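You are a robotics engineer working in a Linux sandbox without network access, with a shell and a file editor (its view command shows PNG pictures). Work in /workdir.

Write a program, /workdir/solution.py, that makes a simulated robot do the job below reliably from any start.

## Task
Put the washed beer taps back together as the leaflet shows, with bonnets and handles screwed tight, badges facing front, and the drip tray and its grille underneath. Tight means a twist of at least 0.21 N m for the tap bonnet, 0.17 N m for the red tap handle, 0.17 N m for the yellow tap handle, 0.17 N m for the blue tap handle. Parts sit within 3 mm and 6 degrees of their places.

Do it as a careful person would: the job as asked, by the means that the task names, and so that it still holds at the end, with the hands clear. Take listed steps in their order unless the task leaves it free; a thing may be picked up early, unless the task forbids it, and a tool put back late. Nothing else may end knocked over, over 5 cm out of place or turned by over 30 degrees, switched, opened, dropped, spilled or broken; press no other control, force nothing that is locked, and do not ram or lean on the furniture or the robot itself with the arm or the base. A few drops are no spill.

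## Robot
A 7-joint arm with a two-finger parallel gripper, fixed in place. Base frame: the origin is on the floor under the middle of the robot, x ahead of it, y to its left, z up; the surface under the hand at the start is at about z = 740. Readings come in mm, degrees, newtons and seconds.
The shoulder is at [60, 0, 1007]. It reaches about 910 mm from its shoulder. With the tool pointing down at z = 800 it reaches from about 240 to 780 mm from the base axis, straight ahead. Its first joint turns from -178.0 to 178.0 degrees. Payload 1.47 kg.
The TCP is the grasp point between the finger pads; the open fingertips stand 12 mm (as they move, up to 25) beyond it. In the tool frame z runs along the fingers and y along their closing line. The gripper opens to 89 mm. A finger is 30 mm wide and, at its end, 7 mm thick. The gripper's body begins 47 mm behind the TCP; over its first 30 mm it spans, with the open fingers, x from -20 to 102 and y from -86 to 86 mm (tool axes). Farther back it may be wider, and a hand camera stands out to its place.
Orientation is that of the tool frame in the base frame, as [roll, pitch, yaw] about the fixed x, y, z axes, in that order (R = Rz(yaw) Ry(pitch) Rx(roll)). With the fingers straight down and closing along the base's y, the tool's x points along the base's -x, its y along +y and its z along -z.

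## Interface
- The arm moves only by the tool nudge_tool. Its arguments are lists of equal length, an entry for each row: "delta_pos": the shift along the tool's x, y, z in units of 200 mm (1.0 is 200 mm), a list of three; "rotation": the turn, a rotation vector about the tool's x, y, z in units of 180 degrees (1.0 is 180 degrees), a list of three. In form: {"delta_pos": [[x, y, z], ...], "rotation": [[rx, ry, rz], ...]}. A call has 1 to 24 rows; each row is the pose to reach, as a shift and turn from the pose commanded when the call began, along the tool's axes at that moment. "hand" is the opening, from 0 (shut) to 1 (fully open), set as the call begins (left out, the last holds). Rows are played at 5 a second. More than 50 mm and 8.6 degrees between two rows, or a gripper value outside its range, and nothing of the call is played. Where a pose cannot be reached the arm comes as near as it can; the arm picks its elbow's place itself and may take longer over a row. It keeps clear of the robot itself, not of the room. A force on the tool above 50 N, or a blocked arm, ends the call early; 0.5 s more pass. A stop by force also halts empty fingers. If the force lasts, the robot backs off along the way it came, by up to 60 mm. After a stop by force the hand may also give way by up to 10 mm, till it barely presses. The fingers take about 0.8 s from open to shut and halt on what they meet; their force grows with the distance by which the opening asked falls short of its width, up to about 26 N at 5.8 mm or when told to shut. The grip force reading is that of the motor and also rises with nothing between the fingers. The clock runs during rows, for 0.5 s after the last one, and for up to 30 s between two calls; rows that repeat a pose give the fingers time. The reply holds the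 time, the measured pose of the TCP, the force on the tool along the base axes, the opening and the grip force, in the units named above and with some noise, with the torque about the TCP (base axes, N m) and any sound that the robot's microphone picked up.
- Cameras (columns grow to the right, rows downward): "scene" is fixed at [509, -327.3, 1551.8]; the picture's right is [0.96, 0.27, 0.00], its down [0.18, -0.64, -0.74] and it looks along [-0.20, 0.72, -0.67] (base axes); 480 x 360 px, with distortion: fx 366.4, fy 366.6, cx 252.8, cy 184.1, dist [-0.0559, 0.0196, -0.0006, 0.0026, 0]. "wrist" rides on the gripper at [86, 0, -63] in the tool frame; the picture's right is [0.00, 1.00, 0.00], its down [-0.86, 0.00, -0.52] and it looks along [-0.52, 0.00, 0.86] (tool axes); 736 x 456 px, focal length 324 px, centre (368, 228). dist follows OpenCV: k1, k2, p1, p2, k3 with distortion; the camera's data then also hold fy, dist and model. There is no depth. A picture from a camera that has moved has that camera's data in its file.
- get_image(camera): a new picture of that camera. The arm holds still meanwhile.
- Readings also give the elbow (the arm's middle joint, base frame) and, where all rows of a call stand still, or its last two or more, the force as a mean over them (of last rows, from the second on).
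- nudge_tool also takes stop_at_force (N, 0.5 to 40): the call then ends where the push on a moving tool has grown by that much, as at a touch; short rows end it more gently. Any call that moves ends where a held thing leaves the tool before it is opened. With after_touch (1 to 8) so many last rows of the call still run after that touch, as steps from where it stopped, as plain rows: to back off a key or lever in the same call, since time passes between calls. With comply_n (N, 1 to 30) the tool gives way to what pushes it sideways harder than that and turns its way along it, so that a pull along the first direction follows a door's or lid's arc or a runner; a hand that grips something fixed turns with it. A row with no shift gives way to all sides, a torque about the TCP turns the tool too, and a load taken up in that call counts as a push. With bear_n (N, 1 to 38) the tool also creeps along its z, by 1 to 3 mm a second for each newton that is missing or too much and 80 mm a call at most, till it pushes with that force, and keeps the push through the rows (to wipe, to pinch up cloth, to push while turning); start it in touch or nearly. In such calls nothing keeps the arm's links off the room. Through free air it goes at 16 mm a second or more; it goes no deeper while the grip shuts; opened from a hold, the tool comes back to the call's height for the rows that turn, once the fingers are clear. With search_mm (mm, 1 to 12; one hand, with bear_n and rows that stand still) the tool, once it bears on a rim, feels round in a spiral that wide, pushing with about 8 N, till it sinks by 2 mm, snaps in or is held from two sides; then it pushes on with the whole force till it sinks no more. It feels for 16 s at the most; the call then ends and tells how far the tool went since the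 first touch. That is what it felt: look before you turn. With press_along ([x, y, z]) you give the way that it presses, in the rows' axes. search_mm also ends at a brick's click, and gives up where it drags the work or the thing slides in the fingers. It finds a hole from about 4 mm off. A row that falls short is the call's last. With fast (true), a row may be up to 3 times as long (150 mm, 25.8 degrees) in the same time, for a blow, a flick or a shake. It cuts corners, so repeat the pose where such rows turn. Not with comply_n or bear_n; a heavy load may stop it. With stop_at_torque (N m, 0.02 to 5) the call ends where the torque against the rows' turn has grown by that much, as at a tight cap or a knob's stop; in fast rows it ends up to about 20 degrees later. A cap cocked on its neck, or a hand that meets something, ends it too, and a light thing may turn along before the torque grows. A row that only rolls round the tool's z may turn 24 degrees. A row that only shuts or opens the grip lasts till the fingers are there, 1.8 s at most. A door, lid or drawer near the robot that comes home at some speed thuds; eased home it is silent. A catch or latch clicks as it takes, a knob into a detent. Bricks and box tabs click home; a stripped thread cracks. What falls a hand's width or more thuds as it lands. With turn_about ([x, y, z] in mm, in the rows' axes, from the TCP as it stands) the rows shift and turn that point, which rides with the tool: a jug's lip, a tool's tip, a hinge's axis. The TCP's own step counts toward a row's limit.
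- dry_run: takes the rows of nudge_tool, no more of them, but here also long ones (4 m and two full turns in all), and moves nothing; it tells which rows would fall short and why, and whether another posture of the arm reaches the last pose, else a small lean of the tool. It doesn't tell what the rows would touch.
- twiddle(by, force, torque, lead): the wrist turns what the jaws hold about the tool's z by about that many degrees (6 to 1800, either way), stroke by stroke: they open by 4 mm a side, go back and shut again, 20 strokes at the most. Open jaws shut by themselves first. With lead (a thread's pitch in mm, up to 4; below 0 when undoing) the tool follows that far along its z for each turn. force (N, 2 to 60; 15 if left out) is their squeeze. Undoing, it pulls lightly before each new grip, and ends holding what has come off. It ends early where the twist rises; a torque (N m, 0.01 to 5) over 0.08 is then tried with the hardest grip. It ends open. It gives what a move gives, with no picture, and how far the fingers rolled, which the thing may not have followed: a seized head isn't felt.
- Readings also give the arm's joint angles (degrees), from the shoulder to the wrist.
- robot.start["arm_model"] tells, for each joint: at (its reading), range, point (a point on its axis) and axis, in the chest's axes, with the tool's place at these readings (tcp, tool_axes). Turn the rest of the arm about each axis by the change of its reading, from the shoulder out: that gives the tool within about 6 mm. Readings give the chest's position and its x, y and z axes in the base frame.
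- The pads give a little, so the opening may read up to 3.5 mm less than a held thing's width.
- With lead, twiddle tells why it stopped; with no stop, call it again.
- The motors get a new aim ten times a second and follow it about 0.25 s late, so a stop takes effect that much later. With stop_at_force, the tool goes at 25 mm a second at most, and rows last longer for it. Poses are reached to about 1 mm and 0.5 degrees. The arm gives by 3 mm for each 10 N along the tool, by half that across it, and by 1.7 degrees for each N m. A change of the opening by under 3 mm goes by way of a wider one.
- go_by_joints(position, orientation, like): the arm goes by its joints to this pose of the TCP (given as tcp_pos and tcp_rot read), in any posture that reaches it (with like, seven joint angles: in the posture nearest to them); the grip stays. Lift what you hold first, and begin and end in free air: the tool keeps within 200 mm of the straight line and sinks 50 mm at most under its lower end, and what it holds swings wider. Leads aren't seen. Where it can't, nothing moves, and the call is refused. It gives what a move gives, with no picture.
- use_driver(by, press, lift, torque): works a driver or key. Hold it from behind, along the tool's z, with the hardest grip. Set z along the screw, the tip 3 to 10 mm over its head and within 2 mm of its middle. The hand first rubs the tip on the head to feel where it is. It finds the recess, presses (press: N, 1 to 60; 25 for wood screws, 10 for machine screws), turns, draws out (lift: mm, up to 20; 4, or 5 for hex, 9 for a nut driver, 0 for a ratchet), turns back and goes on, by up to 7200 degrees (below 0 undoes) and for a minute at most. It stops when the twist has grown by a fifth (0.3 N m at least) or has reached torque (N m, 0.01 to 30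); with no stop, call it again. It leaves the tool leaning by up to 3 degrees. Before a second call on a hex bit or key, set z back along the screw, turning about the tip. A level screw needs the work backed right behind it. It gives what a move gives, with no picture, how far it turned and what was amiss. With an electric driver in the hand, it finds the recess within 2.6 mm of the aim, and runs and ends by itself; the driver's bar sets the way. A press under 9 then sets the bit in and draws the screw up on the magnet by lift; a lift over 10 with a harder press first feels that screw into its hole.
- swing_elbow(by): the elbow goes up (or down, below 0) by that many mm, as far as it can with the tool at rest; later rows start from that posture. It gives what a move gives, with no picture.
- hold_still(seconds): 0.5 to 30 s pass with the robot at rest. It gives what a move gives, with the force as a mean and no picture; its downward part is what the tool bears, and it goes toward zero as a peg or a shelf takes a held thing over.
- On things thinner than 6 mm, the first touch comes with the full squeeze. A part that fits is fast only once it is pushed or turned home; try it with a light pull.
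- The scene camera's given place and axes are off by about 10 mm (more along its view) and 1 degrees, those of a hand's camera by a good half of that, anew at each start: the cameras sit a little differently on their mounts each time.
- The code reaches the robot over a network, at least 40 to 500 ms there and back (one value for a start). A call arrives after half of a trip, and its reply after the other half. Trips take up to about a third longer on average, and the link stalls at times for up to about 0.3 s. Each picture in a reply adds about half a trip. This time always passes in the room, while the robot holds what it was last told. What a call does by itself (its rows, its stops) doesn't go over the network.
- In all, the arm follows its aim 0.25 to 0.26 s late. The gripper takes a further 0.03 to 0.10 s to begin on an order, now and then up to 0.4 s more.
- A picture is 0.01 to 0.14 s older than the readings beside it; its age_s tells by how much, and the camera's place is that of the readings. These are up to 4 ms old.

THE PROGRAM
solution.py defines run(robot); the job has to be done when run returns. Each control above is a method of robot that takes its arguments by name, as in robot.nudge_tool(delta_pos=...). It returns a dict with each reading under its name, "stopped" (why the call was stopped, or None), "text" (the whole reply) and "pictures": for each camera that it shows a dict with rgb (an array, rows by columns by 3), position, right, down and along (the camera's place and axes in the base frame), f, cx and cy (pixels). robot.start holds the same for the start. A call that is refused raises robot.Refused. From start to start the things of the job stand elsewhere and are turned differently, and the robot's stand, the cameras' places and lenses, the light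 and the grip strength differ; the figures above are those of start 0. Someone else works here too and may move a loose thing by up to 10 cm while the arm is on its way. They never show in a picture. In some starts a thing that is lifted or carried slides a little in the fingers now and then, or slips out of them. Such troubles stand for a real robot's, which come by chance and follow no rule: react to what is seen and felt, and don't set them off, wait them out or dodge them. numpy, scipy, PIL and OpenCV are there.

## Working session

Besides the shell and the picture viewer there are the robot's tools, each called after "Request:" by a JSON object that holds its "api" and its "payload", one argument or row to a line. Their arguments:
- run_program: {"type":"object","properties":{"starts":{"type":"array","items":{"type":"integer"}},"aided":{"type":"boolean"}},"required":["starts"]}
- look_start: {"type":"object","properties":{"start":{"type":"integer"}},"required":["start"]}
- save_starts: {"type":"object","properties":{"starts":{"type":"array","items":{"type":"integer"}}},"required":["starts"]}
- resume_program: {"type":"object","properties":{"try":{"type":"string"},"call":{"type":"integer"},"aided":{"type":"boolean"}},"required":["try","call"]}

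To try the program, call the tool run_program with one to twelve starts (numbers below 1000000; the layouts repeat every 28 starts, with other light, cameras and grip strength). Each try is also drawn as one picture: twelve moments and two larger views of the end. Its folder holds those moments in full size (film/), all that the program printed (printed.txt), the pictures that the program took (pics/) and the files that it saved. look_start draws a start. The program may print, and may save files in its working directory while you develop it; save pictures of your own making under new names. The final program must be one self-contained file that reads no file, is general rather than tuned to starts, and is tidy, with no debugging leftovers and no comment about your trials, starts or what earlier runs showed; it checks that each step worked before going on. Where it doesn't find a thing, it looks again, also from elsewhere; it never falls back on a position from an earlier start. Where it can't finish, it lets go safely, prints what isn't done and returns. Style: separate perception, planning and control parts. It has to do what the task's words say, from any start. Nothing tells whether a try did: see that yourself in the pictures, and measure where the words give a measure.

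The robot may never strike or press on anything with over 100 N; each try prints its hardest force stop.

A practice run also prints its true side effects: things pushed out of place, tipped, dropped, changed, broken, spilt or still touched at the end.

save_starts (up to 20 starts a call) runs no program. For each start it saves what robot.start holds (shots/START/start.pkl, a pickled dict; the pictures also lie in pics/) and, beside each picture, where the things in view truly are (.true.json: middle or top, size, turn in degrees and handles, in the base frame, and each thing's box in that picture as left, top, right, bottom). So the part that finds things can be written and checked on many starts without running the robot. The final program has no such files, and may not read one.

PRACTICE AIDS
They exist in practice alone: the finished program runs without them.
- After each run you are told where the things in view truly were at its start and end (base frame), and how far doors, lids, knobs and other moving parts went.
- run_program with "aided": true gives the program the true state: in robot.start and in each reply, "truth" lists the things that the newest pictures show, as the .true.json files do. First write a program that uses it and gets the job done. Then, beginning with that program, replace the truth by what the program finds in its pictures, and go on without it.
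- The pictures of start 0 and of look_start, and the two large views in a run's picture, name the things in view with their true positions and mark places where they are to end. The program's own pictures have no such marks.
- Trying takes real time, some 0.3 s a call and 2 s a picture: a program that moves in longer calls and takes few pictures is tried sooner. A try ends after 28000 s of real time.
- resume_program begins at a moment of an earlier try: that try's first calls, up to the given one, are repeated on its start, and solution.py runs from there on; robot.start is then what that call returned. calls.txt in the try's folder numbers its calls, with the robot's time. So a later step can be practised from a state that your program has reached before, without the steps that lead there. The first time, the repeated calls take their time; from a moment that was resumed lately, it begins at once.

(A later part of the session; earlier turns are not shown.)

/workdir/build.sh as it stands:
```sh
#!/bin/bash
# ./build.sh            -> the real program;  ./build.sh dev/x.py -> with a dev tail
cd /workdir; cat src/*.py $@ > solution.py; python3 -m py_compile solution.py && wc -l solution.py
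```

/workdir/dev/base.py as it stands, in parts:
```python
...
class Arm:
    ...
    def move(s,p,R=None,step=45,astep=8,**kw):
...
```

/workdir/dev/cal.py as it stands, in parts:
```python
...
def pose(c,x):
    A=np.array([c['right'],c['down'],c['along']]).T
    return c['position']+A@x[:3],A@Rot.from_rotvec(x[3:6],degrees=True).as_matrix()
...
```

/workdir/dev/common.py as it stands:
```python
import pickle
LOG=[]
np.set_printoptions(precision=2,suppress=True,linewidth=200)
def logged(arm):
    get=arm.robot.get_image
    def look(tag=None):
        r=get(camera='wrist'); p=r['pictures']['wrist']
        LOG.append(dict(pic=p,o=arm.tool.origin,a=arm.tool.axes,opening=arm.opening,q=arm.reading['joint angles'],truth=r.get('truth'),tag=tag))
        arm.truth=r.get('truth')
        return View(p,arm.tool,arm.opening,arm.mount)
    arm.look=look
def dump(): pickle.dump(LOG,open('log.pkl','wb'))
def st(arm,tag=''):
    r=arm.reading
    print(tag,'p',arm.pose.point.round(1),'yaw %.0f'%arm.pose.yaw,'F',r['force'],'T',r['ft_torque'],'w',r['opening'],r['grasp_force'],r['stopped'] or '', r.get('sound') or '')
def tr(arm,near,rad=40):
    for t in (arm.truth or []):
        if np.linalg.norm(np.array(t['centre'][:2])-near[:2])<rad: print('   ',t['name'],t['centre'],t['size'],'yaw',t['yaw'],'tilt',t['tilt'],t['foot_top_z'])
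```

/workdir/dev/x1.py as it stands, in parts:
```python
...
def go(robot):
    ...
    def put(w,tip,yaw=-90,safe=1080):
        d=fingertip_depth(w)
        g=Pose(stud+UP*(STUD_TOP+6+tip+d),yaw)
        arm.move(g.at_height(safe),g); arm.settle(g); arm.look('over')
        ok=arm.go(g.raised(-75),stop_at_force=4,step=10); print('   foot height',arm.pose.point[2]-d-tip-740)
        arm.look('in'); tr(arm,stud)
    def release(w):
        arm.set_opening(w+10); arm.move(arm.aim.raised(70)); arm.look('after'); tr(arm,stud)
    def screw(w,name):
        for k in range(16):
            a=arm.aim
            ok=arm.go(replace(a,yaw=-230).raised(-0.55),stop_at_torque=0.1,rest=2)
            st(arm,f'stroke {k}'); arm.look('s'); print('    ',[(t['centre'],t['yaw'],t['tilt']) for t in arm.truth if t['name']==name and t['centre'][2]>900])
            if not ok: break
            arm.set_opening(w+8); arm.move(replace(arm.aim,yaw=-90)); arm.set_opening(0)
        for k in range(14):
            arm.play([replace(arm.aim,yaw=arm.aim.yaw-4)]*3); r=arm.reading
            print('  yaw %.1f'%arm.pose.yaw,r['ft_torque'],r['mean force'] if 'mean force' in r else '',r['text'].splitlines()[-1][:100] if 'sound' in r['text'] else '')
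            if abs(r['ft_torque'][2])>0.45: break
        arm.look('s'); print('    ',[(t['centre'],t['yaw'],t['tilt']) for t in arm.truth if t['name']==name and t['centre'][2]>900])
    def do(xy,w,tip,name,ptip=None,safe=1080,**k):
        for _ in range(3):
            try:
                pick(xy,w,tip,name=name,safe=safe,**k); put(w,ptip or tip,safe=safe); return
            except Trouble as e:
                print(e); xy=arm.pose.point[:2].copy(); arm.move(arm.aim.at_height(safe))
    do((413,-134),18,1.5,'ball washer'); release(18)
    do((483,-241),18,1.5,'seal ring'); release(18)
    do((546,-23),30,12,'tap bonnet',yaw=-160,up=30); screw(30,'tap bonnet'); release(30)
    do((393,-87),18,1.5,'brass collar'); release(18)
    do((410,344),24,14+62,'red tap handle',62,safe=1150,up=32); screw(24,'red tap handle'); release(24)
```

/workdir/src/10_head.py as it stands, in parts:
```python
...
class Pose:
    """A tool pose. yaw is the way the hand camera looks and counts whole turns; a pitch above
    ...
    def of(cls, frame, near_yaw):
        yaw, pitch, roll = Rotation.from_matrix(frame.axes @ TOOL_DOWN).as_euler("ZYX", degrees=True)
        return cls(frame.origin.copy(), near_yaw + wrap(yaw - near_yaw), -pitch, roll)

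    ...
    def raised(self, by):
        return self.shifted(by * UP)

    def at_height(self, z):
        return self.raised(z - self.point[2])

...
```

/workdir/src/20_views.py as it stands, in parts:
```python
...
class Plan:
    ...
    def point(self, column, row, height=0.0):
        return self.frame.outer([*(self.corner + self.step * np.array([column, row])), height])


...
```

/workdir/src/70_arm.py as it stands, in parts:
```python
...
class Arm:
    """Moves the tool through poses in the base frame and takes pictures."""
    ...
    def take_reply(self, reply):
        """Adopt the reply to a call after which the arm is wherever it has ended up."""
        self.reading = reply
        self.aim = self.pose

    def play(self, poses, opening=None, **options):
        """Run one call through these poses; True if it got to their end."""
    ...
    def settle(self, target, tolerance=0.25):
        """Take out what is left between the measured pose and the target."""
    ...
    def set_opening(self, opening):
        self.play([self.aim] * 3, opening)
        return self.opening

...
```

Request:
{"api": "run_program", "payload": {
  "starts": [32],
  "aided": true
}}

```text
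start 32: the program ran to its end; ended at 470 s after 258 calls; force stops 0; side effects: none; picture: runs/013_start32/film.png
truly, at the start (base frame, mm): ball washer middle [586.0, 25.0, 745.0], turned -134.0 degrees; seal ring middle [483.0, -241.0, 744.0], turned -79.0 degrees; brass collar middle [393.0, -87.0, 746.0], turned -58.0 degrees; red badge middle [484.0, 431.0, 785.0], turned -85.0 degrees; ball washer middle [620.0, -247.0, 745.0], turned 50.0 degrees; seal ring middle [307.0, -71.0, 744.0], turned 168.0 degrees; brass collar middle [466.0, -5.0, 746.0], turned -122.0 degrees; yellow badge middle [564.0, 438.0, 785.0], turned -85.0 degrees; ball washer middle [413.0, -134.0, 745.0], turned 43.0 degrees; seal ring middle [419.0, -20.0, 744.0], turned 40.0 degrees; brass collar middle [435.0, -223.0, 746.0], turned -151.0 degrees; blue badge middle [405.0, 425.0, 785.0], turned -85.0 degrees; drip tray middle [383.0, 160.0, 752.0], turned -88.0 degrees; drip grille middle [652.0, -103.0, 751.0], turned -90.0 degrees; tap bonnet middle [546.0, -23.0, 755.0], turned 55.0 degrees; red tap handle middle [410.0, 344.0, 796.0], turned 147.0 degrees
truly, at the end (base frame, mm): ball washer middle [586.0, 25.0, 745.0], turned -134.0 degrees; brass collar middle [553.0, 88.0, 977.0], turned -89.0 degrees; red badge middle [484.0, 431.0, 785.0], turned -85.0 degrees; ball washer middle [620.0, -247.0, 745.0], turned 50.0 degrees; seal ring middle [307.0, -71.0, 744.0], turned 168.0 degrees; brass collar middle [466.0, -5.0, 746.0], turned -122.0 degrees; yellow badge middle [564.0, 438.0, 785.0], turned -85.0 degrees; seal ring middle [419.0, -20.0, 744.0], turned 40.0 degrees; brass collar middle [435.0, -223.0, 746.0], turned -151.0 degrees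; blue badge middle [405.0, 425.0, 785.0], turned -85.0 degrees; drip tray middle [383.0, 160.0, 752.0], turned -88.0 degrees; drip grille middle [652.0, -103.0, 751.0], turned -90.0 degrees; tap bonnet middle [553.0, 89.0, 956.0], turned 118.0 degrees; red tap handle middle [553.0, 90.0, 1025.0], turned 8.0 degrees; tap bonnet middle [542.0, -80.0, 755.0], turned 93.0 degrees; yellow tap handle middle [484.0, 341.0, 796.0], turned 132.0 degrees
025.0], -114.0, 2)]
stroke 7 p [ 553.9   87.1 1067.8] yaw -230 F [-1.1, 2.1, 0.1] T [0.06, 0.08, 0.01] w 24.9 20.6  
     [([554.0, 87.0, 1025.0], 106.0, 3)]
stroke 8 p [ 553.7   87.4 1067. ] yaw -230 F [-0.6, 0.3, 2.6] T [-0.01, 0.01, 0.0] w 24.9 19.8  
     [([554.0, 88.0, 1025.0], -34.0, 3)]
stroke 9 p [ 553.8   88.1 1067. ] yaw -230 F [-1.8, -1.4, 2.8] T [-0.04, 0.11, 0.05] w 24.4 19.6  
     [([554.0, 88.0, 1025.0], -174.0, 2)]
stroke 10 p [ 553.5   88.2 1065.6] yaw -230 F [-0.7, 0.2, 2.9] T [-0.02, 0.06, 0.02] w 24.7 19.9  
     [([554.0, 88.0, 1025.0], 46.0, 2)]
stroke 11 p [ 553.8   87.3 1065.5] yaw -230 F [0.5, 0.0, 0.1] T [-0.01, 0.03, 0.0] w 24.4 20.0  
     [([554.0, 87.0, 1026.0], -94.0, 3)]
stroke 12 p [ 553.4   87.7 1065.6] yaw -230 F [-2.4, 0.8, 3.5] T [0.04, 0.08, -0.03] w 25.0 20.0  
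     [([554.0, 88.0, 1025.0], 125.0, 1)]
stroke 13 p [ 553.6   87.6 1065.1] yaw -230 F [-0.8, 0.6, 2.8] T [0.05, 0.04, 0.02] w 24.9 20.3  
     [([554.0, 87.0, 1025.0], -15.0, 2)]
stroke 14 p [ 553.8   87.8 1064.2] yaw -230 F [-0.7, -0.3, 3.1] T [-0.04, 0.01, 0.02] w 24.9 19.6  
     [([554.0, 87.0, 1025.0], -155.0, 3)]
stroke 15 p [ 553.6   87.4 1063.1] yaw -230 F [-0.4, 0.1, 0.0] T [-0.01, 0.07, 0.03] w 24.2 19.8  
     [([554.0, 88.0, 1025.0], 64.0, 2)]
  yaw -93.9 [-0.03, 0.02, 0.0] [-0.24, 0.32, -0.09] 
  yaw -98.1 [0.05, 0.0, 0.03] [0.13, -0.13, -0.03] 
  yaw -102.0 [0.01, 0.0, -0.01] [-0.37, 0.13, 0.11] 
  yaw -105.8 [0.02, -0.01, 0.04] [0.08, -0.03, -0.07] 
  yaw -110.1 [-0.01, -0.01, 0.01] [0.22, 0.09, 0.2] 
  yaw -114.1 [-0.04, 0.08, -0.01] [-0.1, -0.54, 0.06] 
  yaw -117.9 [0.01, -0.01, 0.0] [-0.28, 0.01, -0.1] 
  yaw -121.8 [-0.01, 0.02, -0.01] [0.22, 0.28, 0.32] 
  yaw -126.1 [0.05, 0.03, 0.02] [-0.21, 0.5, 0.03] 
  yaw -129.9 [0.06, 0.03, -0.01] [-0.49, 1.01, 0.28] 
  yaw -133.9 [0.15, 0.09, 0.02] [-1.19, 1.82, 0.05] 
  yaw -137.9 [0.0, 0.07, 0.01] [-1.37, 0.34, -0.21] 
  yaw -141.9 [-0.01, 0.04, 0.0] [-0.36, 0.16, -0.55] 
  yaw -146.0 [-0.01, 0.08, 0.01] [-0.83, -0.2, 0.02] 
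     [([554.0, 89.0, 1026.0], 8.0, 1)]
    seal ring [553.0, 89.0, 964.0] [19.0, 18.0, 8.0] yaw -84.0 tilt 0 [960.0, 968.0]
    brass collar [553.0, 88.0, 977.0] [19.0, 18.0, 12.0] yaw -89.0 tilt 0 [971.0, 983.0]
    ball washer [554.0, 89.0, 955.0] [19.0, 18.0, 10.0] yaw 61.0 tilt 0 [950.0, 960.0]
    tap bonnet [553.0, 89.0, 956.0] [30.0, 30.0, 30.0] yaw 118.0 tilt 0 [941.0, 971.0]
    red tap handle [553.0, 90.0, 1025.0] [25.0, 25.0, 84.0] yaw 8.0 tilt 0 [983.0, 1067.0]
```

```bash
cd /workdir && cut -c1-170 runs/013_start32/printed.txt | head -50
```

```text
shut p [ 412.7 -134.   765.8] yaw -90 F [-0.9, -0.3, 1.0] T [0.05, -0.02, 0.03] w 18.8 19.6  
   foot height 255.29999999999995
    ball washer [553.0, 89.0, 1001.0] [19.0, 18.0, 10.0] yaw 43.0 tilt 1 [996.0, 1006.0]
    ball washer [553.0, 89.0, 955.0] [19.0, 18.0, 10.0] yaw 63.0 tilt 0 [950.0, 960.0]
shut p [ 482.2 -241.3  766.3] yaw -90 F [0.6, -0.3, -0.1] T [-0.01, -0.03, -0.05] w 18.9 19.8  
   foot height 256.1
    seal ring [554.0, 89.0, 1001.0] [19.0, 18.0, 8.0] yaw -81.0 tilt 2 [996.0, 1005.0]
    ball washer [553.0, 89.0, 955.0] [19.0, 18.0, 10.0] yaw 63.0 tilt 0 [950.0, 960.0]
    seal ring [553.0, 89.0, 964.0] [19.0, 18.0, 8.0] yaw -81.0 tilt 0 [960.0, 968.0]
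    ball washer [554.0, 89.0, 955.0] [19.0, 18.0, 10.0] yaw 62.0 tilt 0 [950.0, 960.0]
shut p [546.2 -23.8 777.3] yaw -160 F [0.5, -0.9, 0.1] T [-0.03, -0.04, -0.01] w 29.1 19.8  
   foot height 206.52825226865343
    seal ring [553.0, 89.0, 964.0] [19.0, 18.0, 8.0] yaw -81.0 tilt 0 [960.0, 968.0]
    ball washer [554.0, 89.0, 955.0] [19.0, 18.0, 10.0] yaw 62.0 tilt 0 [950.0, 960.0]
    tap bonnet [553.0, 89.0, 961.0] [30.0, 30.0, 30.0] yaw 126.0 tilt 0 [946.0, 975.0]
stroke 0 p [552.2  90.2 983.3] yaw -230 F [-2.3, 1.6, -6.0] T [0.02, 0.01, 0.0] w 29.3 19.8  
     [([553.0, 89.0, 960.0], -6.0, 0)]
stroke 1 p [552.9  88.9 983.4] yaw -230 F [1.8, -1.6, 0.5] T [-0.04, -0.03, 0.01] w 29.4 20.6  
     [([553.0, 89.0, 960.0], -146.0, 0)]
stroke 2 p [551.8  90.5 983.2] yaw -230 F [-1.7, 1.8, 0.7] T [-0.01, -0.01, -0.03] w 29.1 20.5  
     [([553.0, 89.0, 959.0], 84.0, 0)]
stroke 3 p [553.1  88.8 983.1] yaw -230 F [4.5, -0.2, 1.3] T [0.0, -0.04, 0.0] w 29.5 19.9  
     [([553.0, 89.0, 958.0], -60.0, 0)]
stroke 4 p [553.5  88.2 981.6] yaw -230 F [3.1, -2.7, -0.8] T [-0.12, -0.05, 0.02] w 29.9 19.8  
     [([553.0, 89.0, 958.0], 161.0, 0)]
stroke 5 p [553.   89.  981.9] yaw -230 F [5.1, -3.0, 0.1] T [0.0, -0.05, 0.02] w 28.7 19.6  
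     [([553.0, 89.0, 957.0], 24.0, 0)]
stroke 6 p [553.3  88.8 981.2] yaw -230 F [2.6, -1.3, 0.5] T [-0.06, 0.06, -0.01] w 29.7 19.4  
     [([553.0, 89.0, 957.0], -117.0, 0)]
stroke 7 p [552.1  89.5 980.4] yaw -214 F [0.2, 0.4, -1.0] T [-0.1, -0.03, -0.05] w 29.5 20.1 stopped in row 18: the torque grew by the amount asked; the commanded pose i
     [([553.0, 89.0, 956.0], 130.0, 0)]
  yaw -217.9 [-0.03, 0.0, 0.1] [2.46, -1.35, -0.28] 
  yaw -221.9 [0.02, -0.09, 0.02] [4.48, 0.24, -0.07] 
  yaw -226.0 [0.04, -0.03, 0.09] [2.64, 1.07, 0.2] 
  yaw -229.6 [-0.07, 0.02, 0.15] [2.8, 1.58, 0.4] 
  yaw -233.7 [0.07, 0.03, 0.16] [2.93, 2.33, -0.1] 
  yaw -237.9 [0.03, -0.04, 0.17] [3.7, 4.04, -0.16] 
  yaw -241.7 [0.1, -0.12, 0.14] [4.73, 4.08, 0.25] 
  yaw -245.9 [0.03, 0.02, 0.03] [1.74, 2.42, -0.06] 
  yaw -250.1 [0.01, -0.06, 0.05] [3.73, 1.87, -0.35] 
  yaw -253.7 [0.02, 0.03, 0.06] [2.2, 2.99, -0.28] 
  yaw -257.6 [0.05, -0.08, 0.13] [4.91, 2.82, -0.04] 
  yaw -261.7 [-0.01, -0.15, 0.11] [5.86, 2.47, -0.09] 
  yaw -265.7 [0.05, -0.05, 0.14] [4.64, 2.89, 0.09] 
  yaw -270.0 [0.06, -0.01, 0.13] [5.08, 2.01, -0.26] 
     [([553.0, 89.0, 956.0], 118.0, 0)]
    seal ring [553.0, 89.0, 964.0] [19.0, 18.0, 8.0] yaw -84.0 tilt 0 [960.0, 968.0]
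    ball washer [554.0, 89.0, 955.0] [19.0, 18.0, 10.0] yaw 61.0 tilt 0 [950.0, 960.0]
    tap bonnet [553.0, 89.0, 956.0] [30.0, 30.0, 30.0] yaw 118.0 tilt 0 [941.0, 971.0]
shut p [392.8 -87.5 766. ] yaw -90 F [0.5, -0.7, 0.4] T [0.01, 0.0, 0.01] w 17.8 19.5  
```

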